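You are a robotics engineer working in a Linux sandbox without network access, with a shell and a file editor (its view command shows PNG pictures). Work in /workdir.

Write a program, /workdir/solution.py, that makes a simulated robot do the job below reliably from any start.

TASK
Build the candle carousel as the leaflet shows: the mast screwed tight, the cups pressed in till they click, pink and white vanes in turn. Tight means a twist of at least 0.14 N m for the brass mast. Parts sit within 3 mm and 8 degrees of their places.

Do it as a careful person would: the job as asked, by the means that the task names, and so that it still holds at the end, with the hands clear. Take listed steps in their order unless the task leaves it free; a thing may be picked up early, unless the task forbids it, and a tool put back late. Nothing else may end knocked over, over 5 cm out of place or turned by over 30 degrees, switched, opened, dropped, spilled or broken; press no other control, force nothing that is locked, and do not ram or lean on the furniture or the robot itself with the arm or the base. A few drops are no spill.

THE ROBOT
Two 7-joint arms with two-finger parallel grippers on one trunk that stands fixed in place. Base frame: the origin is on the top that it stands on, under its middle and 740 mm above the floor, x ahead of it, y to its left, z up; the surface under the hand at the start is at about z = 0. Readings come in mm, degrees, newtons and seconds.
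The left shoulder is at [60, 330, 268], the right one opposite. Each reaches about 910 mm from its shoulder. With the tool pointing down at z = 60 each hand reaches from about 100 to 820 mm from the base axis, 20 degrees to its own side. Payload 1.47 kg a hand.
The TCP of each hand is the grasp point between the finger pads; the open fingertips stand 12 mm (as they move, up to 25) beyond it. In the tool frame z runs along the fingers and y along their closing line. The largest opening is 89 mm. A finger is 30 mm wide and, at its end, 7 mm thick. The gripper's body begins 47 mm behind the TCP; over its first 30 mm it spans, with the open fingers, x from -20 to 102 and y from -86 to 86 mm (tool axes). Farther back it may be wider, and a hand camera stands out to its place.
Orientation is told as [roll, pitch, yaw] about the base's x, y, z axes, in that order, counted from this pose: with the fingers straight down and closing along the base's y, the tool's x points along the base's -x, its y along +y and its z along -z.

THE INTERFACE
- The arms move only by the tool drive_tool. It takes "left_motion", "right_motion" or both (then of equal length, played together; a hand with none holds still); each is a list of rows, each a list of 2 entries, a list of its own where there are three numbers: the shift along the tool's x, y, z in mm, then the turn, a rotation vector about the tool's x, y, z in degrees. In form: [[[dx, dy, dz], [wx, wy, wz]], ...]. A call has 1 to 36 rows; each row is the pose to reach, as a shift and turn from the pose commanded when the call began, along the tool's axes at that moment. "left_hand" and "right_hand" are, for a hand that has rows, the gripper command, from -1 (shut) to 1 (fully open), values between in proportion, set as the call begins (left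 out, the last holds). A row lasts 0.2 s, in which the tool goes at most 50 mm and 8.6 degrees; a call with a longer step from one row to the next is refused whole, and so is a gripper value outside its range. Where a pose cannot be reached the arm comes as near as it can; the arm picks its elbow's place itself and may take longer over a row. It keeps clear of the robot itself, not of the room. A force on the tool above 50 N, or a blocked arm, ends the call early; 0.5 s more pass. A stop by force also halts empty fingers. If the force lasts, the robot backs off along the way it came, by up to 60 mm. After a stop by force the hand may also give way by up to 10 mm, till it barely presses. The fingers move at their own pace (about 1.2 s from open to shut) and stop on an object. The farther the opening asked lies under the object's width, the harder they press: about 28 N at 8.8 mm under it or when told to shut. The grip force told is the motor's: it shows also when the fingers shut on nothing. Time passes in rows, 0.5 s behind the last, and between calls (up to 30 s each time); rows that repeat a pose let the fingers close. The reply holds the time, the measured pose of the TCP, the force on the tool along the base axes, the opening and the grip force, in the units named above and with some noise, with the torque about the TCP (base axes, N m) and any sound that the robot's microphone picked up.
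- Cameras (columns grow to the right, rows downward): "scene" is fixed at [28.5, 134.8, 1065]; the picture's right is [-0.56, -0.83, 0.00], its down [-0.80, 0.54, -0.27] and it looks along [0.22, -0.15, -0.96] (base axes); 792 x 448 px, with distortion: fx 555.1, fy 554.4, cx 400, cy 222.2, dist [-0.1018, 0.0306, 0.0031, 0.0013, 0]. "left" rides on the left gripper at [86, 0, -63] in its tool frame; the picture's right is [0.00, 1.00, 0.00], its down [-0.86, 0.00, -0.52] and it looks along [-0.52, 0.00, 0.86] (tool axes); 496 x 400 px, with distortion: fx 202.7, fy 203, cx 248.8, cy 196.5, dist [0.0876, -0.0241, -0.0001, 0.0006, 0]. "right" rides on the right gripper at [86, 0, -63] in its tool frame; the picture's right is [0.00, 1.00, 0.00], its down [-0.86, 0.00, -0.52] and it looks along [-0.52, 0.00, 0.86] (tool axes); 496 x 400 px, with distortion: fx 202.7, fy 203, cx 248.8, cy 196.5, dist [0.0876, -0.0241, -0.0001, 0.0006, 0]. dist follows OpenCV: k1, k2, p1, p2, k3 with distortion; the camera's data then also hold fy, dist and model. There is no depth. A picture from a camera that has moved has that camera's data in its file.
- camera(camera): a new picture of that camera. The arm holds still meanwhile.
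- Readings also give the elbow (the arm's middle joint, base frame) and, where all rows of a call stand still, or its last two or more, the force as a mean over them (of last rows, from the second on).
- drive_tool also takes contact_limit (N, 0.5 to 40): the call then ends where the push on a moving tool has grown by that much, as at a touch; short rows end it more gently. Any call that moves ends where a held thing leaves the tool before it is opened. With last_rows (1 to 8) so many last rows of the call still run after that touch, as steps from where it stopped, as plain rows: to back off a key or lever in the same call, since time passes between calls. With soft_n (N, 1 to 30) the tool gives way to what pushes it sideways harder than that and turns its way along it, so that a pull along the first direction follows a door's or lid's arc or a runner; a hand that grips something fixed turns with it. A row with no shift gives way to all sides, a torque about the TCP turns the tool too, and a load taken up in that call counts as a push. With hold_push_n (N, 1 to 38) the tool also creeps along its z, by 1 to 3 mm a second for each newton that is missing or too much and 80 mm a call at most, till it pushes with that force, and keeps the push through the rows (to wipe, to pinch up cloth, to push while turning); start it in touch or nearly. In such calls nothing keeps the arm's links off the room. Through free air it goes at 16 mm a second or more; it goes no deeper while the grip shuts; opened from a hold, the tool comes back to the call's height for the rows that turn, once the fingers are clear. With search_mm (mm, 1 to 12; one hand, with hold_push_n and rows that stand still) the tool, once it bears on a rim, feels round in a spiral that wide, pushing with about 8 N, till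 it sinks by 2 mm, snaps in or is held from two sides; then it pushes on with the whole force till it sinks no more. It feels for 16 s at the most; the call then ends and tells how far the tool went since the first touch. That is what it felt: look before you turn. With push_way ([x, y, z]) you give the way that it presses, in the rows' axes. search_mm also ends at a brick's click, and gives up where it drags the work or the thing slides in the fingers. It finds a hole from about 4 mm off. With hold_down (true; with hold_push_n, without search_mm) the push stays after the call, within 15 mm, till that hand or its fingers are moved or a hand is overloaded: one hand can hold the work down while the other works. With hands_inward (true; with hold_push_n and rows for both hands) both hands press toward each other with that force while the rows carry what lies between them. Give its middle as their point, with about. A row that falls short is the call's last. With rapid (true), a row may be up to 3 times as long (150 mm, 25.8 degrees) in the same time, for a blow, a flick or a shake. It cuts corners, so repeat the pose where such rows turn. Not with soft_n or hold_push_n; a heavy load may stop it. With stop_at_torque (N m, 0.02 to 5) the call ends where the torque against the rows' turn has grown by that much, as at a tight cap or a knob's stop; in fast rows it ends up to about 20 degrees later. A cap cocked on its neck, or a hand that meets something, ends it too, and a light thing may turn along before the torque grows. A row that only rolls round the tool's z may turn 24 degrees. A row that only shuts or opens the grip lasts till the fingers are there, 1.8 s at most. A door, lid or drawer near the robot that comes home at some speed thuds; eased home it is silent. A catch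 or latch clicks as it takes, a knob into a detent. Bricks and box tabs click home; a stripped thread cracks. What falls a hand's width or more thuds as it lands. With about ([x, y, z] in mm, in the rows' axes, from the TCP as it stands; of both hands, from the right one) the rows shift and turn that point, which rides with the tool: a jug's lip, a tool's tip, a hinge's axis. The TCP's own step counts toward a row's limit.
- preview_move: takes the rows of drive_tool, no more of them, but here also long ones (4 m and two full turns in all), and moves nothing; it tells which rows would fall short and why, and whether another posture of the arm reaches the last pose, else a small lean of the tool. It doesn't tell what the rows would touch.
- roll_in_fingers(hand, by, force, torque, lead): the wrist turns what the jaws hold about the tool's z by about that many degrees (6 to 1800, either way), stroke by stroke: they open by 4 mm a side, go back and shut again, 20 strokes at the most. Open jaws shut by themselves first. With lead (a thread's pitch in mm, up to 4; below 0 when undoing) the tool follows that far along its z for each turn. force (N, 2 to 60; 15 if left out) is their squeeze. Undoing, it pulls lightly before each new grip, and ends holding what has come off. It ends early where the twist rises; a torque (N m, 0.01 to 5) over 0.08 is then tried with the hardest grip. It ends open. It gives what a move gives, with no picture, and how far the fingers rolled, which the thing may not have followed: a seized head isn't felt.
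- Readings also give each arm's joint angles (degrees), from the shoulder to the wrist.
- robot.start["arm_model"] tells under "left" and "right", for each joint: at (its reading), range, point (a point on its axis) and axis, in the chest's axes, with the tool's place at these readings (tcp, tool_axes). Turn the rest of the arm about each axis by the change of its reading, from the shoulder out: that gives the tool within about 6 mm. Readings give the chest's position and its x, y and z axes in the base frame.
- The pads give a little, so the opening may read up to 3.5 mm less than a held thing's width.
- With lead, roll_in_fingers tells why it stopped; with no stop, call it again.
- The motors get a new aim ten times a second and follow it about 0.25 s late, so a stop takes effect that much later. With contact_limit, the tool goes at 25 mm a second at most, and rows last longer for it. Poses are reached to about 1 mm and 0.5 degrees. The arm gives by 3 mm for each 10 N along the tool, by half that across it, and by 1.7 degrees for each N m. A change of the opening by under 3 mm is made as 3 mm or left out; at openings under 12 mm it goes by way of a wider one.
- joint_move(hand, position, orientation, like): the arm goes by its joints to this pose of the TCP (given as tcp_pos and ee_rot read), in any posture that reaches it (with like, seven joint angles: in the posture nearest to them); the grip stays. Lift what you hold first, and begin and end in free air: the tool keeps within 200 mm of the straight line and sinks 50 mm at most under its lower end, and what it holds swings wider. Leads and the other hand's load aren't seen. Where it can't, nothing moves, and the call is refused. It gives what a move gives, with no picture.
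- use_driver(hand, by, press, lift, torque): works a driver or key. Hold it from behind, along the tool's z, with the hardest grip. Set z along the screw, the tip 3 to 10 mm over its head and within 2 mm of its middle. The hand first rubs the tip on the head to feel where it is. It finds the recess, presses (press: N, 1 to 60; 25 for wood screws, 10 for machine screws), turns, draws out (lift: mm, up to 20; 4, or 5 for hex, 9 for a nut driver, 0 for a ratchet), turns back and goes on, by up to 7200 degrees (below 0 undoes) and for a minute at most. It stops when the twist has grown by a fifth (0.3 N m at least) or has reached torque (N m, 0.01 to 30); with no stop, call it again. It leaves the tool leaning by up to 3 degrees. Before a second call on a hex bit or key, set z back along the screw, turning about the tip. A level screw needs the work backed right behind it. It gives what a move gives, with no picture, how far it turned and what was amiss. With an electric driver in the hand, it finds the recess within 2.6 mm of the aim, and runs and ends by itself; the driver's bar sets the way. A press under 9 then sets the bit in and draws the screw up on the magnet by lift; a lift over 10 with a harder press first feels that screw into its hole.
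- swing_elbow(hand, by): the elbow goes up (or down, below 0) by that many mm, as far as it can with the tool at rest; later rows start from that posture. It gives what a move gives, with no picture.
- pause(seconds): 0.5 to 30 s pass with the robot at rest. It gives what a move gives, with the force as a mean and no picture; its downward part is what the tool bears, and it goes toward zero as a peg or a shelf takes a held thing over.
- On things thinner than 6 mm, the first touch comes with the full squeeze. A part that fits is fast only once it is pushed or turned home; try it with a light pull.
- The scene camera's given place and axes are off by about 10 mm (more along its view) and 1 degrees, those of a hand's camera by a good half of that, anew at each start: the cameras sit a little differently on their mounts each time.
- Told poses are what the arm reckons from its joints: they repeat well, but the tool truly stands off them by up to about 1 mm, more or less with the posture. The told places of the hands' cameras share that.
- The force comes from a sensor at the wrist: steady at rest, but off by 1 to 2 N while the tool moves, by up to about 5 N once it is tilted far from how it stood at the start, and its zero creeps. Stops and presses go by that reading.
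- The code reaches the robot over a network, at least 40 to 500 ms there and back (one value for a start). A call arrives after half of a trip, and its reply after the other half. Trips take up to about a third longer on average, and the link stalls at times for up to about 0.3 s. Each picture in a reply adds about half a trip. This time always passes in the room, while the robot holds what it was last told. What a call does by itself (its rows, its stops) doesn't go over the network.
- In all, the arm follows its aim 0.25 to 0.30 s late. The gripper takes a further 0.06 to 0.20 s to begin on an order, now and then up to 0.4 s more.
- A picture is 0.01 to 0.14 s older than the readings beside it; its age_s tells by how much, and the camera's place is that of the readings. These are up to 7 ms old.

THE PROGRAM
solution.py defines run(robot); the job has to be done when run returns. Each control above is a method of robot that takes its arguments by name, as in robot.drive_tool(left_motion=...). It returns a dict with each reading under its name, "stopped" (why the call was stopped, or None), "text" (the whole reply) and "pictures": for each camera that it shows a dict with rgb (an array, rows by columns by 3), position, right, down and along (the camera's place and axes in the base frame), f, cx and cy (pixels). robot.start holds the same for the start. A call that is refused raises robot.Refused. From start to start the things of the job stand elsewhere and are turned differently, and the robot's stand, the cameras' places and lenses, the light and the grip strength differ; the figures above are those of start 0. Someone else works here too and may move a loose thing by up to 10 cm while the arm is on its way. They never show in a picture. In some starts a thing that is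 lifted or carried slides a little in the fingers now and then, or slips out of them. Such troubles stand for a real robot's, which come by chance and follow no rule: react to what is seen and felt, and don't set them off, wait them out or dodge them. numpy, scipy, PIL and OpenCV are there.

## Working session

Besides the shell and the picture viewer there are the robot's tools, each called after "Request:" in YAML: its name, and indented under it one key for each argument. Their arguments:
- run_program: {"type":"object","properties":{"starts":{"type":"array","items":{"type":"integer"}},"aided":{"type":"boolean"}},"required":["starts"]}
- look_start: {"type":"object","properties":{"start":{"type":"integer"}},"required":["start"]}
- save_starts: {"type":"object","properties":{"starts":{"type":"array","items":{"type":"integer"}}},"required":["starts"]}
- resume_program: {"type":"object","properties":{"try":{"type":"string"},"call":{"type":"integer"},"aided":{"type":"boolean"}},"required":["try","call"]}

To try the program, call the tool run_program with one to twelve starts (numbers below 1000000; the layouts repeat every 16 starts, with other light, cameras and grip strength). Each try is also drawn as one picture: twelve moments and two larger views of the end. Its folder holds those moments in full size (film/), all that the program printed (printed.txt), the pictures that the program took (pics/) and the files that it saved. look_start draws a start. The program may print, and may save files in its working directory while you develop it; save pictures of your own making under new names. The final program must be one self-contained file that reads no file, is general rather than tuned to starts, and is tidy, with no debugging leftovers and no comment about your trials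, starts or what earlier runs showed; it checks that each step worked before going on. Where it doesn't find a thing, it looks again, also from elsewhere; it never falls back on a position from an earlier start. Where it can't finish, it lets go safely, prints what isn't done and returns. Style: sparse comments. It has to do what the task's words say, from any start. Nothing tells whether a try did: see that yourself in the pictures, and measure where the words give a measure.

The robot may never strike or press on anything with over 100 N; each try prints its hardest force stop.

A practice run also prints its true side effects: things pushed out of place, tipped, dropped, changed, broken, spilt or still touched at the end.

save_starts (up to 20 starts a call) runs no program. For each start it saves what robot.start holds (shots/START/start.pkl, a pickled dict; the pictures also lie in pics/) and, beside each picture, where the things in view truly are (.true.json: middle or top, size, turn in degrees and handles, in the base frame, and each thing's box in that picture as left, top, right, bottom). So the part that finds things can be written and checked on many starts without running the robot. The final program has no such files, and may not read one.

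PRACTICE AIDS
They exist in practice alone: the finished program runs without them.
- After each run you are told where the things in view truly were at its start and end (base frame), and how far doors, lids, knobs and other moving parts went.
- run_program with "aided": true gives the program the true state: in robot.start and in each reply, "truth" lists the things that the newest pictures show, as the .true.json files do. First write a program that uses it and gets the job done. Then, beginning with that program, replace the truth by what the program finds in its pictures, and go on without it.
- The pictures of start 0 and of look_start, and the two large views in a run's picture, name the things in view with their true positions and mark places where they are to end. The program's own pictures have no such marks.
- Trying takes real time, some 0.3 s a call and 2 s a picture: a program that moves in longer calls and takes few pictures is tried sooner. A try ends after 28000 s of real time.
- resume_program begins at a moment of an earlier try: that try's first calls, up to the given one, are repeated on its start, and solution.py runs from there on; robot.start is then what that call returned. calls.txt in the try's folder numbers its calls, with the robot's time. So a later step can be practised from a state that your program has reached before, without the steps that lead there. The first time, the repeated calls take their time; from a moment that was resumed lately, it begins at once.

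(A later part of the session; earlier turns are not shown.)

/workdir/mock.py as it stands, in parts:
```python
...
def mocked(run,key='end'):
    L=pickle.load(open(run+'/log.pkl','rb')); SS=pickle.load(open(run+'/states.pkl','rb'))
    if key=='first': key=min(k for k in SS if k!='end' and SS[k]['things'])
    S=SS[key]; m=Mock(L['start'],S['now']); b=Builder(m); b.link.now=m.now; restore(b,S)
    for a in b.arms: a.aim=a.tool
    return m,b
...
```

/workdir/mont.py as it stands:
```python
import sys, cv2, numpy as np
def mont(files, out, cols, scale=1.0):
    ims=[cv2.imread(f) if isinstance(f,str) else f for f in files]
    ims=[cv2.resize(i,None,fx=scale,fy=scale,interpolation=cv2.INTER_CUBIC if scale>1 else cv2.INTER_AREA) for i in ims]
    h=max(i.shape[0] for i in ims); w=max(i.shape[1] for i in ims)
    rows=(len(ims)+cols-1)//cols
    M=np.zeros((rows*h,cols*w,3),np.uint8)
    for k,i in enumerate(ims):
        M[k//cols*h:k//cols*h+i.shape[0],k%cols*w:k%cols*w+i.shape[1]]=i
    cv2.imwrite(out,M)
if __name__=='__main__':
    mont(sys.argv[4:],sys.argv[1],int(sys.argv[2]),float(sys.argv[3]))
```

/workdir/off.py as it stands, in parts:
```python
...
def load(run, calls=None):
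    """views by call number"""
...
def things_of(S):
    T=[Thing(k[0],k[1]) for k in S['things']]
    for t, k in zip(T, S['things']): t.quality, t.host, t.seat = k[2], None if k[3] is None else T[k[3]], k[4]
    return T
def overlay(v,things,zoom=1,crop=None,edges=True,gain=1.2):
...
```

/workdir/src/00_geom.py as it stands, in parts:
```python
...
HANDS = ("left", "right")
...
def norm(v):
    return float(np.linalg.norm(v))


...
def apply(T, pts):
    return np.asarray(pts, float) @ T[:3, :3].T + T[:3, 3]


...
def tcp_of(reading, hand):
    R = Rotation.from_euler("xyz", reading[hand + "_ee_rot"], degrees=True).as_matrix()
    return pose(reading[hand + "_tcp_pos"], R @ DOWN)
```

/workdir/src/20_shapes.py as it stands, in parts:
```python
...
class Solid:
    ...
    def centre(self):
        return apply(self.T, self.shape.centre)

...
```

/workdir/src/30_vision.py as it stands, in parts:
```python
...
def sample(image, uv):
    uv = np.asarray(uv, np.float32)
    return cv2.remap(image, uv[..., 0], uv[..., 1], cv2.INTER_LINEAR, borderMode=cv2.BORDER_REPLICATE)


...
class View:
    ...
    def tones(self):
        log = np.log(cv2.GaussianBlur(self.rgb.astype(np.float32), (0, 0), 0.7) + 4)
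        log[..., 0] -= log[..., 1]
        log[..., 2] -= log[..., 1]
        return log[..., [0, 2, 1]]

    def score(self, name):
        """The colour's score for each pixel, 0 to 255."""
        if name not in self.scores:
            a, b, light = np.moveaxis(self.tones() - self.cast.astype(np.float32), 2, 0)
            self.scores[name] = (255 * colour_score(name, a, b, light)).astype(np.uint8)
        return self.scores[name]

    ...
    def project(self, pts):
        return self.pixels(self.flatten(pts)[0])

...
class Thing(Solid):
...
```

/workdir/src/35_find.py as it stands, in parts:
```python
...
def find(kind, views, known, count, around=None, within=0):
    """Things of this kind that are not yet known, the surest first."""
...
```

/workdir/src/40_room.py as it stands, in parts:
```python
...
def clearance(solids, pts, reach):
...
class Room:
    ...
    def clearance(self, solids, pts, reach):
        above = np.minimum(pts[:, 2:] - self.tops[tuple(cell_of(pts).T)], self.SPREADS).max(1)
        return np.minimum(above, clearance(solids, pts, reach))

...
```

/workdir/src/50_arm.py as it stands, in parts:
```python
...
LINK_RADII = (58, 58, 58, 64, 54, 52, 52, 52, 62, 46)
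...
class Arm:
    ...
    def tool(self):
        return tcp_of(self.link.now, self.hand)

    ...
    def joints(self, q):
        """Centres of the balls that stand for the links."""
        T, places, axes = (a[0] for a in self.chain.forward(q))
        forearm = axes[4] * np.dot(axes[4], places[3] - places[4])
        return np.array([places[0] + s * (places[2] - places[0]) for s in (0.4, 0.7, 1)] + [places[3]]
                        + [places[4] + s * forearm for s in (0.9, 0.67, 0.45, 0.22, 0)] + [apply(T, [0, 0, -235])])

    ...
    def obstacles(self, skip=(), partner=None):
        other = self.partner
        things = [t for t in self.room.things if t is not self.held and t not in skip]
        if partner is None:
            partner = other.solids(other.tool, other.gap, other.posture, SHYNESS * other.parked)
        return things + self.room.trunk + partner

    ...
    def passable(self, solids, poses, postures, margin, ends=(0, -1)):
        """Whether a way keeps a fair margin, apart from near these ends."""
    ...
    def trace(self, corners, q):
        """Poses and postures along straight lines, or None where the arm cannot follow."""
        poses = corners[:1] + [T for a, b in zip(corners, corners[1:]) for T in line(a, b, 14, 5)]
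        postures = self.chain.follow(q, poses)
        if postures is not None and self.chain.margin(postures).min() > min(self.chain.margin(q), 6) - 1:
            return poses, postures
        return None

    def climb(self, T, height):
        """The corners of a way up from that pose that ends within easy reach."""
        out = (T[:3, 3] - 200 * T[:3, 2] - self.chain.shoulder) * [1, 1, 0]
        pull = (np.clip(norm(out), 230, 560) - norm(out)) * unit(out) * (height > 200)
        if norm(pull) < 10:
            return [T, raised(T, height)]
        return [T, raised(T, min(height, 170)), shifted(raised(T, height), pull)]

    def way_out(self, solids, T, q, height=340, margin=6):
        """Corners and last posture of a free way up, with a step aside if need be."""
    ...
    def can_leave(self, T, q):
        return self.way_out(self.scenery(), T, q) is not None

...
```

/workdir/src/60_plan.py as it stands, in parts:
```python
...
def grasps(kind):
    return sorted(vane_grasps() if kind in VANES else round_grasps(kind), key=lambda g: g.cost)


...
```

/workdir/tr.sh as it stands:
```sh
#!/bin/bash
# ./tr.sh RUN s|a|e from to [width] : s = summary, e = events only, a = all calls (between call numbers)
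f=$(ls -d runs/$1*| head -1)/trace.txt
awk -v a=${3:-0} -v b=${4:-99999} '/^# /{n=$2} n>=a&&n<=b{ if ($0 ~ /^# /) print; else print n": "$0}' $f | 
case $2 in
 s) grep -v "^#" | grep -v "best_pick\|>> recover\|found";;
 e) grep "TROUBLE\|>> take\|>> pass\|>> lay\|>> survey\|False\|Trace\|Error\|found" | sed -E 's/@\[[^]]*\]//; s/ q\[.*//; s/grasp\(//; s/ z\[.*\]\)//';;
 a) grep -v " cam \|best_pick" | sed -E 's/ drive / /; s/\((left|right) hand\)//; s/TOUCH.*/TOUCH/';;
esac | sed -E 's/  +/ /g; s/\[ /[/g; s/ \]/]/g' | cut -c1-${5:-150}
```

View /workdir/v/a.png

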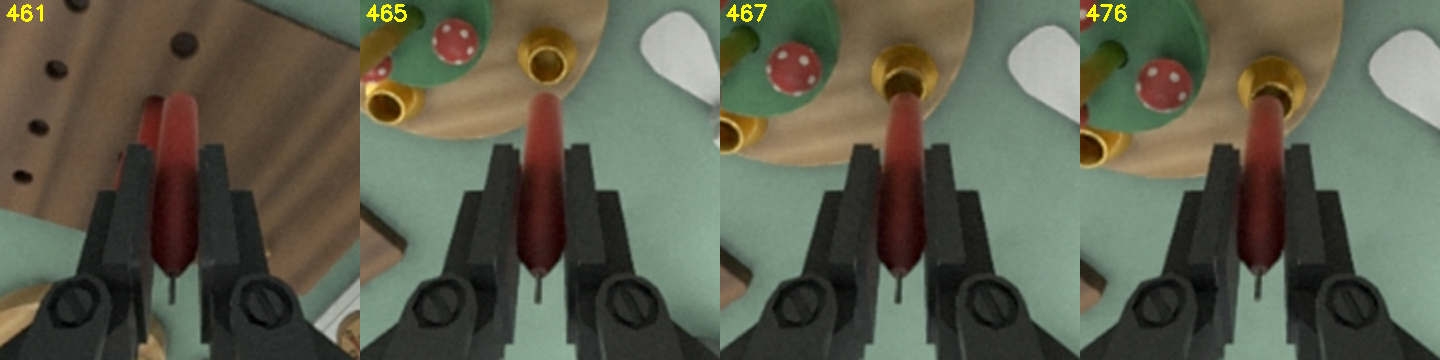

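```bash
cd /workdir && sed -n '/^def colour_score/,/^class/p' src/30_vision.py; sed -n '/^def support/,/^def /p' src/30_vision.py; sed -n '/if view.eye in eyes/,/^def /p' src/30_vision.py | tail -n +3; cat > t47.py <<'E'
exec(open('off.py').read())
SS,V=load('037_start4',[461,465])
for k,v in V.items():
    t=v.tones()-v.cast; uv=v.project(apply(v.tool,[[6.5,0,z] for z in (0,20,40,50,58,64,67,70,74)]))
    print(k,v.cast); print(np.round(sample(t.astype(np.float32),uv[None])[0].T,2)); print(sample(v.score('red'),uv[None]))
E
python t47.py
```

```text
def colour_score(name, a, b, light):
    """0..1 from log(R/G), log(B/G) and log(G), all taken against the green mat."""
    grain = b + 1.7 * (a - 0.4) - 0.2 * (light + 0.3)
    terms = {
        "mat": lambda: (band(0.83 * a + 0.55 * b, -0.13, 0.085, 0.03), band(0.83 * b - 0.55 * a, -0.08, 0.08, 0.03)),
        "white": lambda: (band(0.83 * a + 0.55 * b, 0.095, 0.32, 0.03), band(0.83 * b - 0.55 * a, -0.085, 0.08, 0.03),
                          ramp(light, -0.85, -0.6)),
        "pink": lambda: (band(a, 0.36, 1.1, 0.08), ramp(b - 0.12 * a, 0.06, 0.14), ramp(light, -1.5, -1.2)),
        "red": lambda: (ramp(a, 0.7, 0.95), band(b, -0.35, 0.22, 0.06)),
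        "brass": lambda: (band(a, 0.17, 1.0, 0.06), ramp(b, -0.42, -0.62)),
        "gilt": lambda: (band(a, 0.17, 1.0, 0.06), ramp(b, -0.1, -0.22)),
        "wood": lambda: (band(a, 0.23, 0.75, 0.06), ramp(grain, -0.06, -0.14), band(b, -0.58, -0.05, 0.04)),
        "walnut": lambda: (band(a, 0.29, 0.68, 0.06), ramp(grain, -0.15, -0.07), ramp(b, 0.15, 0.07), ramp(light, 0.25, 0.1)),
        "green": lambda: (ramp(a, -0.08, -0.17), ramp(b, -0.06, -0.15)),
        "black": lambda: (ramp(light, -0.55, -0.8), band(a, 0.0, 0.33, 0.04), band(b, -0.04, 0.35, 0.04)),
    }
    return functools.reduce(np.minimum, terms[name]()).astype(np.float32)


def sample(image, uv):
    uv = np.asarray(uv, np.float32)
    return cv2.remap(image, uv[..., 0], uv[..., 1], cv2.INTER_LINEAR, borderMode=cv2.BORDER_REPLICATE)


class Eye:
def support(thing, views, slack=1.0):
    """The share of the outline that lies on an edge of the right colour."""
    hits, total = 0.0, 12.0
    for view in views:
        pts, normals, hit, _, count = find_edges(view, thing.shape, thing.T, 2.5)
        miss = ((view.project(apply(thing.T, pts)) - hit) * normals).sum(1)
        hits, total = hits + np.exp(-0.5 * (miss / slack) ** 2).sum(), total + count
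    return hits / total
                    J[:, e:e + 6] = -np.hstack([pull, np.radians(np.cross(apply(inv(camera), world), pull))])
                weight = trust / (1 + (miss / (0.25 * reach)) ** 2)
                H += J.T @ (J * weight[:, None])
                g += J.T @ (miss * weight)
            step = -np.linalg.solve(H, g)
            moved += step
            for k, thing in enumerate(things):
                d = step[6 * k:6 * k + 6]
                thing.T = pose(thing.centre) @ nudge(np.concatenate([axes @ d[:3], axes @ d[3:]])) @ pose(-thing.centre) @ thing.T
            for k, eye in enumerate(eyes, len(things)):
                eye.fix = eye.fix @ nudge(step[6 * k:6 * k + 6])
    for thing in things:
        thing.quality = support(thing, views)


def support(thing, views, slack=1.0):
461 [-0.24 -0.17  4.87]
[[ 1.12  1.18  1.3   1.21  1.09  0.96  0.71  0.54  0.5 ]
 [ 0.11  0.03  0.01 -0.02 -0.02 -0.04 -0.12 -0.15 -0.15]
 [-1.77 -1.68 -1.27 -1.22 -1.11 -0.96 -0.84 -0.75 -0.68]]
[[255 255 255 255 255 234  39   0   0]]
465 [-0.23 -0.16  5.  ]
[[ 1.05  1.22  1.26  1.14  1.08  0.87  0.6   0.46  0.46]
 [ 0.07  0.   -0.1  -0.16 -0.16 -0.21 -0.18 -0.23 -0.47]
 [-1.74 -1.74 -1.3  -1.18 -1.16 -0.95 -0.65 -0.5  -0.47]]
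[[255 255 255 255 255 173   0   0   0]]
```

```bash
cd /workdir && cat > t48.py <<'E'
exec(open('off.py').read())
np.set_printoptions(precision=0)
for run in sorted(sum((glob.glob('runs/'+r+'*') for r in sys.argv[1].split(',')),[])):
    L=pickle.load(open(run+'/log.pkl','rb')); now=L['start']; last={}; seen={}; out=[]; n_=0
    for k,(n,kw,r) in enumerate(L['log'],L.get('first',0)+1):
        if 'left_tcp_pos' in r: now=r
        for h in HANDS:
            if kw.get(h+'_hand')==-1:
                T=tcp_of(now,h); c=min(seen.values(),key=lambda t:norm(np.array(t['centre'])-apply(T,[0,0,25])),default=None)
                if c and now[h+'_finger_gap']>1: last[h]=(c['name'],apply(inv(T),c['centre']),k,T); n_+=1
            elif h+'_hand' in kw or n=='roll_in_fingers': last.pop(h,None)
            elif h+'_motion' in kw and h in last and (r['stopped'] or 'hold_push_n' in kw or abs(r[h+'_wrist_force'][2])>4): last[h]=(last[h][0],None,k,None)
        if n=='camera' and r.get('truth'):
            seen={i:t for i,t in enumerate(r['truth'])}
            for h,(name,p,k0,T0) in list(last.items()):
                T=tcp_of(now,h); C=[t for t in r['truth'] if t['name']==name and norm(np.array(t['centre'])-T[:3,3])<110]
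                if C:
                    c=min(C,key=lambda t:norm(np.array(t['centre'])-apply(T,[0,0,25]))); q=apply(inv(T),c['centre'])
                    if p is not None and norm((q-p)[[0,2]])>2.6: out.append('%s %d-%d d%s g%s'%(name.split()[-1],k0,k,(q-p).round().astype(int),(-T[2,:3]*10).round().astype(int)))
                    last[h]=(name,q,k,T)
    print(run[5:],n_,'grasps |',' | '.join(out))
E
python t48.py 024,025,026,028,033,037 | sed -E 's/\[ +/[/g; s/  +/ /g'
```

```text
024_start0 12 grasps | cup 408-417 d[162 3 47] g[0 0 10] | cup 526-535 d[-83 -57 47] g[0 0 10] | candle 721-723 d[1 0 3] g[0 0 10]
025_start0 4 grasps | 
026_start0 15 grasps | vane 1049-1052 d[1 0 3] g[0 0 10]
028_start0 2 grasps | 
033_start0 7 grasps | cup 276-285 d[49 -185 29] g[0 0 10] | cup 323-333 d[43 -79 28] g[0 0 10]
033_start1 6 grasps | 
037_start2 14 grasps | mast 47-50 d[0 -1 24] g[0 0 10]
037_start4 14 grasps | base 307-314 d[96 -7 52] g[0 0 10] | base 314-316 d[0 1 -25] g[0 0 10] | cup 349-359 d[146 -209 28] g[0 0 10] | cup 359-368 d[1 0 -7] g[0 0 10]
037_start6 14 grasps | cup 290-299 d[-141 44 41] g[0 0 10] | cup 299-308 d[59 106 -5] g[0 0 10] | cup 308-317 d[-4 -4 -1] g[0 0 10]
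037_start7 47 grasps | base 219-224 d[-38 -103 66] g[0 0 10] | base 224-226 d[2 1 -25] g[0 0 10] | base 226-235 d[0 -1 -7] g[0 0 10] | base 244-254 d[0 0 6] g[0 0 10]
```

```bash
cd /workdir && cat > sk.sh <<'E'
#!/bin/bash
# one line per insertion: kind, camera side, tries
for d in $(ls -d runs/$1*); do echo -n "${d#runs/}: "; grep "sink\|>> put" $d/trace.txt | grep -E "$2|>> put" | sed -E 's/[][]/ /g' | awk -v v=$3 '/>> put/{n=0;next} {o=($2=="pink"||$2=="white"); if(n++==0) printf " |%s%s(%d,%d)",substr($2,1,3),"",$(12+o),$(13+o); if(v) printf " %.1f,%.1f,%.0f%s",$(7+o),$(8+o),$(9+o),($(10+o)=="IN"?"*":""); else printf "%s",($(10+o)=="IN"?"*":".")}'; echo; done
E
chmod +x sk.sh; ./sk.sh 037 . ; ./sk.sh 037_start7 vane 1
```

```text
037_start2:  |mas(0,-1).* |mas(-1,0)* |dec(1,-1)* |dec(-1,0)* |dec(0,0)* |dec(1,0)* |dec(-1,0)*
037_start4:  |mas(0,1)* |dec(1,-1)* |cup(0,1).* |cup(0,-1)* |cup(1,0)* |cup(0,1).* |cup(1,-1)* |can(0,1)............ |can(0,1)... |can(0,1)............ |can(1,1).* |can(1,-1)............ |can(1,-1)............ |can(1,-1)............ |can(1,1)..* |can(1,1)* |can(1,1)*
037_start6:  |mas(1,0)* |dec(0,-1)* |cup(-1,0)* |cup(0,-1)* |cup(0,-1)...* |cup(0,1).. |cup(0,1)* |can(1,-1)..*
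037_start7:  |mas(0,1)* |dec(1,0)* |cup(1,1)...* |cup(0,-1)* |cup(1,0).* |cup(0,-1).* |cup(1,0)* |can(1,-1)....* |can(1,1)...* |can(1,1)....* |can(1,1)* |hub(1,0)* |pin(-1,0)* |whi(-1,0)* |pin(-1,0).* |whi(-1,0)* |pin(-1,0)...*
037_start7:  |pin(-1,0) 0.3,0.5,1* |whi(-1,0) 0.1,-0.5,-0* |pin(-1,0) 0.1,-0.3,13 0.0,0.6,1* |whi(-1,0) 0.7,0.2,0* |pin(-1,0) 0.3,-0.1,13 0.3,0.4,13 -0.3,0.2,13 0.6,-0.9,1*
```

```bash
cd /workdir && ./tr.sh 037_start7 e 0 9999 95 | grep -v "found\|>> survey" | sed -E 's/ t[0-9]+ y-?[0-9]+ q/ q/; s/choice//' | tr '\n' ';' | cut -c1-4000
```

```text
43: >> take mast q0.80 (0.5 left w8 tilt0;131: !! TROUBLE in tighten the mast is not tight yet;170: >> take deck q0.55 (2.9 left w57.4 tilt41;211: >> take cup q0.80 (3.8 left w19.4 tilt0;283: >> take cup q0.66 (8.6 left w19.4 tilt25;320: in_place cup [0.3 -0.3 3.8] [0. 0. 0.] False;320: !! TROUBLE in put the cup is not seen in its place;358: in_place cup [0.5 -0.3 2.7] [0. 0. -79.9] False;368: >> take cup q0.64 (3.5 left w19.4 tilt0;418: >> take cup q0.83 (4.5 left w19.4 tilt0;466: in_place cup [-0.4 0.1 2.5] [-0. -0. -0.] False;466: !! TROUBLE in put the cup is not seen in its place;502: in_place cup [9.6 0.5 0.8] [0. 0. 16.6] False;506: >> take cup q0.74 (3.5 left w19.4 tilt0;507: !! TROUBLE in take the left arm finds no free way;507: !! TROUBLE in step the left arm finds no free way;545: >> take cup q0.79 (8.4 left w19.4 tilt25;590: >> take candle q0.70 (0.3 right w13 tilt4;666: >> take candle q0.63 (0.3 right w13 tilt0;733: >> take candle q0.66 (0.3 right w13 tilt0;809: >> take candle q0.69 (0.4 right w13 tilt0;845: >> take hub q0.86 (7.1 right w16 tilt25;879: >> take pink vane q0.87 (10.5 right w2 tilt46;891: >> pass_over right w12;940: >> take white vane q0.83 (13.3 right w2 tilt47;954: >> pass_over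 right w12;1008: >> take pink vane q0.84 (13.9 right w12 tilt2;1019: >> pass_over right w12;1075: >> take white vane q0.84 (11.7 right w2 tilt32;1087: >> pass_over right w12;1134: >> take pink vane q0.84 (16.1 right w12 tilt1;1148: >> pass_over right w12;1170: >> lay_down left;1174: !! TROUBLE in step the pink vane has to be taken afresh;1261: >> take pink vane q0.82 (13.8 left w2 tilt45;1271: !! TROUBLE in take the left arm fell short;1277: >> take pink vane q0.85 (13.9 left w12 tilt2;1288: >> pass_over left w12;1311: >> lay_down right;1317: !! TROUBLE in step the pink vane has to be taken afresh;1406: >> take pink vane q0.49 (10.4 right w12 tilt29;1410: !! TROUBLE in take the right arm fell short;1449: >> take pink vane q0.83 (18.5 left w2 tilt47;1463: >> pass_over left w12;1540: >> take white vane q0.80 (23.7 left w12 tilt2;1558: >> pass_over left w2;1577: >> pass_over right w12;1598: track hub q0.41 False TRUE [0. -1. 0.3] t2 y-42;1610: track hub q0.41 False TRUE [1.4 -0. 0.3] t2 y-42;1610: !! TROUBLE in put the carousel is not where it was;1610: >> lay_down left;1617: !! TROUBLE in step the white vane has to be taken afresh;1660: >> take white vane q0.84 (12.3 left w2 tilt30;1678: >> pass_over left w12;1709: track hub q0.48 False TRUE [0.1 -0.8 0.3] t2 y-42;1719: track hub q0.48 False TRUE [0.2 -1.2 0.3] t2 y-42;1719: !! TROUBLE in put the carousel is not where it was;1719: >> lay_down right;1767: >> take white vane q0.85 (13.1 right w12 tilt9;1779: >> pass_over right w12;1796: >> lay_down left;1800: !! TROUBLE in step the white vane has to be taken afresh;1839: >> take white vane q0.85 (18.4 left w2 tilt47;1842: !! TROUBLE in take the left arm fell short;1852: >> take white vane q0.87 (18.7 left w12 tilt2;1863: >> pass_over left w12;1892: track hub q0.38 False TRUE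 [-0. -0.6 0.3] t2 y-42;1900: track hub q0.38 False TRUE [0.5 -1. 0.3] t2 y-42;1900: !! TROUBLE in put the carousel is not where it was;1900: >> lay_down right;1958: >> take white vane q0.84 (13.8 right w2 tilt31;1969: >> pass_over right w12;1996: track hub q0.50 False TRUE [0.1 -0.9 0.3] t2 y-42;2006: track hub q0.50 False TRUE [0.8 -0.1 0.3] t2 y-42;2006: !! TROUBLE in put the carousel is not where it was;2006: >> lay_down left;
```

```bash
cd /workdir && cat > t47.py <<'E'
exec(open('off.py').read())
ims=[]; g=grasps('candle')[0]
for run,ks in (('037_start4',[461,465]),('037_start7',[674,741])):
    SS,V=load(run,range(ks[0]-1,ks[1]+2))
    for k in ks:
        v=V[min(V,key=lambda j:abs(j-k))]; t=Thing('candle',v.tool@inv(g.T)); ims.append(overlay(v,[t],7,(t.T[:3,3],24)))
SS,V=load('037_start4',range(440,455)); t=[t for t in things_of(SS[max(k for k in SS if k!='end' and k<445)]) if t.kind=='candle']
for v in list(V.values())[-3:]: ims.append(overlay(v,t,3,(np.array([330,237,40.]),56)))
ims.append(ims[0]*0)
cv2.imwrite('v/a.png',np.vstack([np.hstack(ims[:4]),np.hstack(ims[4:8])]))
E
python t47.py
```

```text
(no output)
```

View /workdir/v/a.png

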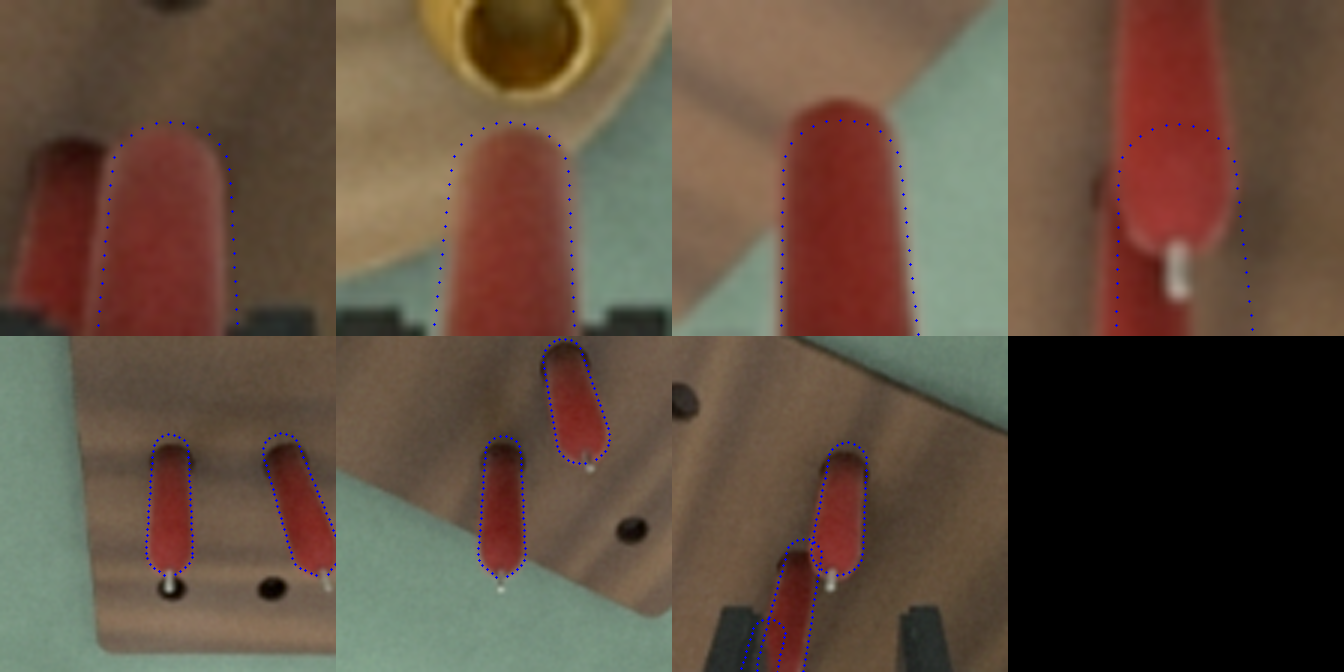

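```bash
cd /workdir && ./tr.sh 037_start2 e 138 420 110 | grep -v "found\|>> survey" | sed -E 's/choice//'; ./tr.sh 037_start2 a 200 420 210 | grep "roll_\|stop_at\|sink\|twist" | cut -c3-; ./tr.sh 037_start6 a 40 170 210 | grep "roll_\|stop_at\|sink\|twist" | sed -E 's/by=.*lead=1.0//; s/hold_pu=10 stop_at=0.22//' | cut -c3-
```

```text
138: >> lay_down left
144: !! TROUBLE in step the mast has to be taken afresh
310: >> take mast t95 y-151 q0.53 (21.6 right w24 tilt47
321: >> pass_over right w8
358 L roll_ 0 by=1800 force=12 torque=0.04 lead=1.0 t713 [382.5 435.8 150.2] [1 -6 72] F [-0.3 0.3 0.1] g 14.1 fingers rolled: 1.0 strokes: 2 stopped: the twist at the wrist rose to the torque asked for
7: >> twist
378 L 30 hold_pu=10 stop_at=0.22 t750 [388.6 448.3 56.2] [0 -38 -129] F [-3.1 -1.1 9.] g 23.7
383 L 30 hold_pu=10 stop_at=0.22 t764 [389. 448.6 52.1] [0 -38 -129] F [-4.1 1.6 8.5] g 23.7
388 L 30 hold_pu=10 stop_at=0.22 t783 [392.8 446.4 51.] [0 -38 -151] F [-3.7 0.6 9.3] g 24.0
393 L 30 hold_pu=10 stop_at=0.22 t797 [394.9 442.8 51.2] [0 -38 -173] F [-0.9 0.6 0.6] g 24.0 stopped in row 25 : the torque grew by the amount
68 L roll_ 0  t137 [361.3 32.6 148.2] [0 0 114] F [0.2 0.1 0.] g 14.0 fingers rolled: 24.0 strokes: 2 stopped: the twist at the wrist rose to the torque asked for
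: >> twist
94 L 30  t181 [361.7 24.2 55.7] [0 -38 93] F [0.8 1.7 9.2] g 24.1
99 L 30  t196 [361.3 25. 52.8] [0 -38 92] F [0.1 2.9 11.] g 24.1
104 L 30  t210 [361.1 24.6 52.7] [0 -38 92] F [1.5 3.3 9.] g 23.8
109 L 30  t224 [360.6 24.4 52.3] [0 -38 92] F [1.7 3. 9.3] g 23.8
114 L 30  t238 [360.8 24.2 52.8] [0 -38 92] F [-0.5 2.4 9.3] g 23.8
119 L 30  t252 [360.6 24.6 51.9] [0 -38 92] F [0.5 3. 9.5] g 23.8
131 L roll_ 0  t339 [359.7 32.3 141.8] [0 0 -13] F [0. 0.2 -0.1] g 14.0 fingers rolled: 991.0 strokes: 8
132 L roll_ 0  t384 [359. 32.5 140.3] [0 0 172] F [0.1 -0.2 0.1] g 14.0 fingers rolled: 207.0 strokes: 6 stopped: the twist at the wrist rose to the torque asked for
5: >> twist
147 L 30  t414 [361.3 24.1 55.1] [0 -38 104] F [0.7 0.7 2.] g 23.8 stopped in row 19 : the torque grew by the amount
```

```bash
cd /workdir && for r in 024_start0 033_start0 033_start1 037_start4 037_start6 037_start7; do echo "== $r"; grep -B3 -m1 "roll_" runs/$r/trace.txt | grep -v ">> run" | sed -E 's/ +/ /g; s/by=.*lead=1.0//; s/stopped: the twist.*/TWIST/; s/\((left|right) hand\).*//' | cut -c1-150;  grep "roll_" runs/$r/trace.txt | tail -n +2 | sed -E 's/ +/ /g; s/by=.*lead=1.0//; s/stopped: the twist.*/TWIST/; s/F .*g 1[34].[0-9]//' | cut -c1-120; done; python - <<'E'
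import pickle
L=pickle.load(open('/workdir/runs/037_start6/log.pkl','rb'))
for k in (66,67,68,131,132): r=L['log'][k-1][2]; print(k,r['right_torque'],r['left_torque'],{a:b for a,b in r.items() if a in('fingers rolled','strokes','stopped')})
E
```

```text
== 024_start0
# 76 L drive 14 t173 [322.9 77.2 160.1] [ 0 0 136] F [-0.6 0.2 -1.5] g 7.6
# 77 L drive 13 contact=3 t175 [322.1 77.9 148.7] [ 0 0 136] F [-0.8 0.9 -2.5] g 7.6 stopped in row 10 
# 78 L roll_ 0  t240 [321.4 78.3 145.1] [ 0 0 -24] F [-0.7 0. -0.3] g 14.0 fingers rolled: 881.0 strokes: 7
# 79 L roll_ 0  t300 [320.8 78. 142.4] [ 0 0 79]  fingers rolled: 538.0 strokes: 7 TWIST
== 033_start0
# 68 L drive 13 contact=3 t139 [322.2 77.8 149. ] [ 0 0 136] F [-0.8 0.8 -2.7] g 8.1 stopped in row 9 
 sink mast aim [0. 0.] at [-0.6 0. 5.2] IN cam [-0. -1.]
# 69 L roll_ 0  t205 [320.5 77.5 147.2] [ 0 0 -4] F [-0.8 0.2 0.1] g 14.0 fingers rolled: 1040.0 strokes: 7
# 70 L roll_ 0  t267 [321.3 79.9 145.1] [ 0 0 108]  fingers rolled: 456.0 strokes: 8 TWIST
== 033_start1
# 64 R drive 13 contact=3 t130 [333.3 60.5 148.5] [ 0 0 -134] F [-0.2 -0.1 -2.2] g 8.1 stopped in row 8 
 sink mast aim [-0. -0.] at [ 0.9 -0. 5. ] IN cam [-1. 0.]
# 65 R roll_ 0  t193 [333.5 61.2 146.1] [ 0 0 76] F [0.1 0. 0.1] g 14.4 fingers rolled: 690.0 strokes: 9
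# 66 R roll_ 0  t252 [334.3 61.2 143.9] [ 0 0 138]  fingers rolled: 420.0 strokes: 8
# 67 R roll_ 0  t290 [333.9 59.8 142.1] [ 0 0 -123]  fingers rolled: 322.0 strokes: 4 TWIST
== 037_start4
# 82 L drive 14 contact=3 t176 [357.4 -55.5 149.1] [ 0 0 120] F [ 0.4 2.1 -1.3] g 8.0 head pan, tilt: [-15.9, 64.4] stopped in row 11 
 sink mast aim [-0. -0.] at [-0.6 -0.8 2.6] IN cam [0. 1.]
# 83 L roll_ 0  t240 [355.2 -54.1 145.1] [ 0 0 -30] F [ 0.4 -0.1 -0.1] g 14.0 head pan, tilt: [-15.9, 64.4] fingers rolled: 690.0 strokes: 9
# 84 L roll_ 0  t306 [354.8 -55.8 144.6] [ 0 0 75]  head pan, tilt: [-15.9, 64.4] fingers rolled: 675.0 strokes: 7
# 85 L roll_ 0  t322 [354.8 -55.8 144.2] [ 0 0 -12]  head pan, tilt: [-15.9, 64.4] fingers rolled: 63.0 strokes: 3 TWIST
== 037_start6
# 67 L drive 14 contact=3 t125 [361.5 32.7 148.5] [ 0 0 138] F [-0.4 0. 0.2] g 7.9 stopped in row 10 
 sink mast aim [-0. -0.] at [-0.4 -0.5 3.2] IN cam [ 1. -0.]
# 68 L roll_ 0  t137 [361.3 32.6 148.2] [ 0 0 114] F [0.2 0.1 0. ] g 14.0 fingers rolled: 24.0 strokes: 2 TWIST
# 131 L roll_ 0  t339 [359.7 32.3 141.8] [ 0 0 -13]  fingers rolled: 991.0 strokes: 8
# 132 L roll_ 0  t384 [359. 32.5 140.3] [ 0 0 172]  fingers rolled: 207.0 strokes: 6 TWIST
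== 037_start7
# 67 L drive 14 contact=3 t139 [347.8 -88.5 148.6] [ 0 0 -116] F [-0.1 0.6 0.4] g 7.9 stopped in row 9 
 sink mast aim [-0. 0.] at [-0.5 0.6 5.1] IN cam [0. 1.]
# 68 L roll_ 0  t178 [347.9 -88. 146.5] [ 0 0 73] F [0. 0.1 0.2] g 13.9 fingers rolled: 412.0 strokes: 5 TWIST
# 129 L roll_ 0  t404 [343.7 -81.3 142.9] [ 0 1 -35]  fingers rolled: 761.0 strokes: 8
# 130 L roll_ 0  t428 [343.8 -81.3 142.1] [ 0 -1 94]  fingers rolled: 51.0 strokes: 3 TWIST
66 [-0.03, 0.05, -0.01] [-0.02, -0.02, 0.02] {'stopped': None}
67 [-0.04, 0.04, -0.01] [0.01, 0.0, 0.01] {'stopped': "stopped in row 10 (left hand): the force on the tool changed by as much as was asked; the commanded pose now lies on the row's line, as far along as the tool got"}
68 [-0.03, 0.05, -0.01] [-0.02, 0.0, 0.01] {'stopped': 'the twist at the wrist rose to the torque asked for', 'fingers rolled': 24.0, 'strokes': 2}
131 [-0.05, 0.06, -0.01] [-0.01, -0.03, 0.01] {'stopped': None, 'fingers rolled': 991.0, 'strokes': 8}
132 [-0.05, 0.06, 0.0] [0.05, -0.01, 0.01] {'stopped': 'the twist at the wrist rose to the torque asked for', 'fingers rolled': 207.0, 'strokes': 6}
```

```bash
cd /workdir && for k in mast deck cup candle hub vane; do echo -n "$k: "; grep -h "in_place.*$k" runs/033*/trace.txt runs/037*/trace.txt | sed -E 's/[][]/ /g; s/(pink|white) //' | awk '{printf "%s,%s,%s/%.0f%s ",$3,$4,$5,sqrt($6*$6+$7*$7),($9=="True"?"":"!")}' | cut -c1-620; echo; done; ./tr.sh 037_start2 a 345 358 140 | grep -v ">>" | cut -c1-125
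```

```text
mast: 0.,0.,-0.5/0 -0.,0.,1.1/0 0.1,-0.1,3.4/0 -0.3,-0.1,0.1/0 0.4,0.1,4.8/0 1.1,-0.6,3.7/0 

deck: -0.,0.4,-0.9/0 -0.1,0.8,-0.2/0 -0.,0.2,3.3/0! 0.3,0.,4./0! 3.9,-1.2,0.3/0! -0.,0.3,3.8/0! -4.3,-1.4,-0.3/0! 0.,-0.6,4./0! -0.1,0.7,3.1/0! 0.6,-0.5,4.1/0! 4.3,-0.1,0.2/0! -0.6,-0.1,-0.4/0 -0.1,-0.1,-0.5/0 -0.5,0.7,-0.5/0 

cup: 0.2,-0.1,1.2/0 -0.7,0.,0.9/0 1.1,0.2,1./0 0.1,-0.,1.7/0 0.,-0.4,2.2/0 0.7,-0.,1.8/0 0.1,-0.2,1.4/0 0.3,0.1,2.9/0! 0.3,-0.7,2.2/0 -0.2,0.4,2.1/0 0.3,-0.2,2./0 -0.3,0.1,0.9/0 0.,-0.2,2.3/0 0.1,-0.4,2.3/0 -1.3,-2.,1.3/0 0.2,0.5,1.8/0 0.4,1.,2.3/0 0.3,-0.3,3.8/0! 0.5,-0.3,2.7/0! 1.4,0.2,2.4/0 -0.4,0.1,2.5/0! 9.6,0.5,0.8/0! 0.3,-0.6,0.9/0 0.4,-0.7,2./0 

candle: -0.1,-0.3,-2.2/0 -0.3,-0.2,-2.6/0! 0.5,0.5,-0.8/0 0.9,0.6,-0.1/0 -0.,-0.1,-1./0 -0.2,0.2,-0.3/0 -0.,0.4,-0.6/0 -0.4,-0.5,-2.4/0 -0.4,0.2,-1.3/0 

hub: 0.9,0.7,0.4/1 

vane: -0.4,0.7,1.9/3 0.,-0.8,1.1/3 -0.,0.3,1.6/2 0.3,0.8,0.3/7 1.4,-1.9,-1.2/5 

# 345 R joint 0 t681 [472.7 -349.1 468.8] [-17 14 133] F [0. 0. 0.2] g 35.2
# 346 R joint 0 t683 [433.3 -514.3 444.4] [-3 11 153] F [0.3 0. 0.5] g 35.2
# 347 R joint 0 t685 [330.4 -649.2 420.6] [0 0 170] F [0.1 -0.1 0.] g 35.2
# 348 L 18 t690 [382.6 444.3 207.9] [0 0 81] F [-0.2 0.2 0.3] g 8.0
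349: grip [-2.5 0.4 -7.5] [-0.2 0.1 0.1] chg 0.6/0.0 q0.69 TRUE [0.4 3.3 6.4] t6 y-140
349: track base@[383.6 441.3 17.5] t0 y36 q0.92 True TRUE [-0.6 0.7 -0.5] t0 y-9
# 350 L 4 t692 [383.1 443.2 183.4] [0 0 81] F [-0.4 0.2 0.3] g 8.0
351: grip [7.7 0.4 -5.1] [-0.2 -6.2 0.1] chg 10.5/6.3 q0.83 TRUE [-0.9 -1.4 4.] t6 y-140
351: track base@[383.5 441.4 17.5] t0 y36 q0.94 True TRUE [-0.5 0.6 -0.5] t0 y-9
# 352 L 3 t694 [382.4 433.6 173.2] [0 -6 81] F [-0.3 0.2 -0.1] g 8.0
# 353 L 2 t695 [382.1 433.6 171.] [0 -6 81] F [-0.3 0.1 0.2] g 8.0
# 354 L 2 t696 [381.4 433.4 169.] [0 -6 81] F [-0.5 0.2 0.1] g 8.0
# 355 L 2 t697 [381.7 434.5 167.5] [0 -6 81] F [-0.4 0.2 0.1] g 8.0
# 356 L 2 t698 [382. 433.4 164.9] [0 -6 80] F [-0.4 0.4 0.2] g 8.0
# 357 L 14 contact=3 t701 [383. 435.3 150.6] [0 -6 80] F [0.1 1.8 0.2] g 8.0 stopped in row 13 : TOUCH
# 358 L roll_ 0 by=1800 force=12 torque=0.04 lead=1.0 t713 [382.5 435.8 150.2] [1 -6 72] F [-0.3 0.3 0.1] g 14.1 fingers roll
```

```bash
cd /workdir && cat > fs.py <<'E'
import pickle,numpy as np,glob,sys
for run in sorted(glob.glob('runs/%s*'%sys.argv[1])):
    L=pickle.load(open(run+'/log.pkl','rb')); last=-9
    for k,(n,kw,r) in enumerate(L['log'],L.get('first',0)+1):
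        for key,v in r.items():
            if 'out of reach' in key:
                h=key.split()[0]
                if k>last+8: print(run[5:],k,h[0],np.round(r[h+'_tcp_pos']).astype(int),np.round(r[h+'_ee_rot']).astype(int),np.round(r[h+'_joint angles']).astype(int),str(v)[str(v).find(':'):][:80])
                last=k
E
python fs.py 037; ./tr.sh 037_start7 a 1161 1171 130; ./tr.sh 037_start6 a 462 480 140
```

```text
037_start7 1271 l [226 -24  95] [ 45  -4 -11] [  74   28    3  107  -20   88 -103] : the arm would meet the other arm; short by 4.0 mm and 0.0 degrees)
037_start7 1410 r [187  70  84] [-30  -6 -10] [ 29  41  57 106 -34  87 -68] : the arm would meet the other arm; short by 6.0 mm and 4.0 degrees)
037_start7 1841 l [209 -45  78] [42 -3 -7] [ 38  42  48 102 -37  96 -84] : the arm would meet the other arm; short by 7.0 mm and 7.0 degrees)
# 1161 L 2 t2362 [337.6 -32.3 481.2] [-36 -35 1] F [0. -0.4 -1.] g 23.3
# 1162 L 7 contact=4 t2364 [350.2 -47.3 464.2] [-36 -35 1] F [0.1 -0.3 -0.7] g 23.3
# 1163 L 3 left_ha=-1.0 t2366 [350.3 -47. 464.2] [-35 -35 1] F [0.4 1.2 -0.8] g 12.0
# 1164 R 2 right_h=-0.48 t2367 [362.6 -90.5 450.2] [-41 -29 113] F [-0.6 0.1 0.1] g 22.8
# 1165 R 7 t2369 [343.6 -114.2 477.2] [-41 -29 113] F [-0.4 0.4 0.6] g 22.8
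# 1166 R 4 t2371 [311.5 -156.1 523.2] [-41 -29 112] F [-0.6 0.1 0.4] g 22.8
1167: grip [0.3 0. 1.4] [-0.1 -0.2 -0.1] chg 0.9/0.1 q0.31 TRUE [-0.5 -0.2 -0.5] t49 y0
# 1168 R 3 t2373 [369.6 -134.8 523.4] [-41 -29 112] F [-0.6 0. 0.3] g 22.8
# 1169 R 8 t2375 [349.7 -392.9 471.3] [-24 8 135] F [-0.8 0.3 0.4] g 22.8
# 1170 R 8 t2378 [329.7 -650. 419.5] [0 0 170] F [-0.4 0.5 0.3] g 22.8
1170: >> lay_down left
# 1171 L 14 t2382 [202.6 -7.3 105.9] [0 25 0] F [-0.4 -0.5 0.5] g 12.0
# 462 L 6 hold_pu=6 t909 [407.9 72. 93.4] [0 0 17] F [-2. -1.1 4.5] g 13.0
# 463 L 2 left_ha=-0.5 t911 [407.8 72. 93.4] [0 0 17] F [-0.2 0. 0.1] g 21.6
# 464 L 6 t913 [407.6 72.7 111.2] [0 0 17] F [-0.2 0.4 -0.2] g 21.6
# 465 L 4 t914 [408. 72.4 142.4] [0 0 17] F [-0.2 0.1 0.1] g 21.6
# 466 L 2 left_ha=-0.32 t915 [408. 72.3 142.3] [0 0 17] F [0.1 0.2 0.] g 29.5
# 467 L 3 t917 [399.9 66.1 161.5] [0 0 30] F [-0.2 0.2 0.] g 29.5
# 469 L 10 t920 [409.7 61.7 162.2] [0 0 90] F [0. 0.3 0.1] g 29.5
470: track cup@[406.9 71.3 24.5] t0 y77 q0.67 True TRUE [0.1 -0.3 1.5] t0 y97
470: in_place candle [-0. -0.1 -1.] [-0. -0. -0.] True
470: ==== step at call 470 mount a candle cpu 94
# 471 L 18 t926 [328.5 649.7 420.3] [0 0 -170] F [-0.1 0. 0.1] g 29.5
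# 472 R 13 t930 [343.1 -196.2 308.6] [2 1 175] F [0.4 -0.7 0.1] g 88.9
# 473 R 13 t933 [356. 255.7 198.7] [0 0 180] F [0.6 -0.5 0.2] g 88.9
# 474 R 3 t934 [356.6 254.9 138.7] [0 0 180] F [0.3 -0.5 0.2] g 88.9
475: track candle@[333.2 251.3 31.] t0 y2 q0.73 True TRUE [9.8 -0.3 8.] t0 y-89
475: !! TROUBLE in step the candle is not where it was
475: >> recover
475: ==== step at call 475 mount a candle cpu 127
475: >> survey
475: !! TROUBLE in survey the right arm finds no free way
475: >> recover
475: ==== step at call 475 mount a candle cpu 136
475: >> survey
475: !! TROUBLE in survey the right arm finds no free way
475: >> recover
475: ==== step at call 475 mount a candle cpu 143
475: >> survey
475: !! TROUBLE in survey the right arm finds no free way
475: >> recover
475: ==== step at call 475 mount a candle cpu 151
475: >> survey
475: !! TROUBLE in survey the right arm finds no free way
475: >> recover
475: ==== step at call 475 mount a candle cpu 159
475: >> survey
475: !! TROUBLE in survey the right arm finds no free way
475: >> recover
475: ==== step at call 475 mount a candle cpu 167
475: >> survey
475: !! TROUBLE in survey the right arm finds no free way
475: >> recover
475: >> recover
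```

```bash
cd /workdir && cat why.py; cat > t49.py <<'E'
exec(open('mock.py').read().split("if __name__")[0])
np.set_printoptions(precision=0)
m,b=mocked('runs/037_start6','end'); arm=b.arms[1]; b.arms[0].parked=True
print(arm.posture, arm.tool[:3,3]); solids=arm.obstacles()
def tell(T,q):
    pts,need=arm.cloud(89); r=[]
    for s in solids+[arm.column]:
        r.append((min((clearance([s],apply(T,pts),20)-need).min(),99),'hand',getattr(s,'kind',s.centre.round())))
        if s is not arm.column: c=clearance([s],arm.joints(q),88)-LINK_RADII; r.append((c.min(),'link%d'%c.argmin(),getattr(s,'kind',s.centre.round())))
    return min(r,key=lambda x:x[0])
print(tell(arm.tool,arm.posture))
for h in (200,270,340):
    c=arm.climb(arm.tool,h); w=arm.trace(c,arm.posture); print(h,[x[:3,3] for x in c],w and tell(w[0][-1],w[1][-1]), w and arm.passable(solids,*w,3,[0]))
print(arm.way_out(solids,arm.tool,arm.posture,340,3) is not None, arm.can_leave(arm.tool,arm.posture))
E
python t49.py | sed 's/np.float64//g; s/array//g'
```

```text
def why(self, goal, posture=None):
    q = self.chain.postures([goal])[0][0] if posture is None else posture
    start, solids = self.tool, self.obstacles()
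    sl=lambda T,q:self.slack(solids,T,self.gap,q,self.held is not None)
    print('WHY', self.hand, start[:3,3], np.round(self.posture), '%.0f'%sl(start,self.posture), '->', goal[:3,3], np.round(q), '%.0f'%sl(goal,q))
    for h in (340,400,470):
        up=self.way_out(solids,start,self.posture,h,3); down=self.way_out(solids,goal,q,h,3)
        print(' h',h,'up',up and np.round(up[1]),'down',down and np.round(down[1]))
_ot=Arm.travel
def _travel(s,g,p=None):
    try: return _ot(s,g,p)
    except Trouble:
        why(s,g,p); raise
if os.environ.get('WHY'): Arm.travel=_travel
[-86. -55. 126.  69.  43.  76.  43.] [357. 255. 139.]
((-10.397198668972699), 'link4', ([  0.,   0., 450.]))
200 [([357., 255., 139.]), ([357., 255., 200.])] ((-25.962233958644866), 'link4', ([  0.,   0., 450.])) False
270 [([357., 255., 139.]), ([357., 255., 170.]), ([313., 169., 270.])] ((-67.11719071523615), 'link4', ([  0.,   0., 450.])) False
340 [([357., 255., 139.]), ([357., 255., 170.]), ([313., 169., 340.])] ((-78.40774272152785), 'link4', ([  0.,   0., 450.])) False
False False
```

```bash
cd /workdir && python - <<'E'
import pickle,numpy as np,glob
for run in sorted(glob.glob('runs/037*')+glob.glob('runs/033*')):
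    L=pickle.load(open(run+'/log.pkl','rb')); q3={'left':[],'right':[]}
    for k,(n,kw,r) in enumerate(L['log'],1):
        if 'left_tcp_pos' not in r: continue
        for h in q3:
            q=np.round(r[h+'_joint angles']).astype(int); p=np.round(r[h+'_tcp_pos']).astype(int)
            if (h+'_motion' in kw or kw.get('hand')==h):
                if abs(abs(p[1])-650)<5 and abs(p[2]-420)<4: q3[h].append(q[2])
                if 'start6' in run and h=='right' and (k>470 or 430>k>0) and k>290 and len(kw)<3: print(k,n[:5],p,q,np.round(r[h+'_elbow']).astype(int)) if k>470 or abs(p[1])>300 else 0
    print(run[5:],{h:' '.join(map(str,v[:26])) for h,v in q3.items()})
E
```

```text
033_start0 {'left': '', 'right': '-1 -2'}
033_start1 {'left': '-2', 'right': '-4 -2 -2'}
037_start2 {'left': '', 'right': '-2 -2 -2 -2 -3 -2 -2'}
037_start4 {'left': '-2', 'right': '-2 -3 -2 -1 -2'}
037_start6 {'left': '', 'right': '-1'}
037_start7 {'left': '-2 -3 -2 -2 -2 -2 -2 -3', 'right': '-3 -2 -2 -2 -2'}
```

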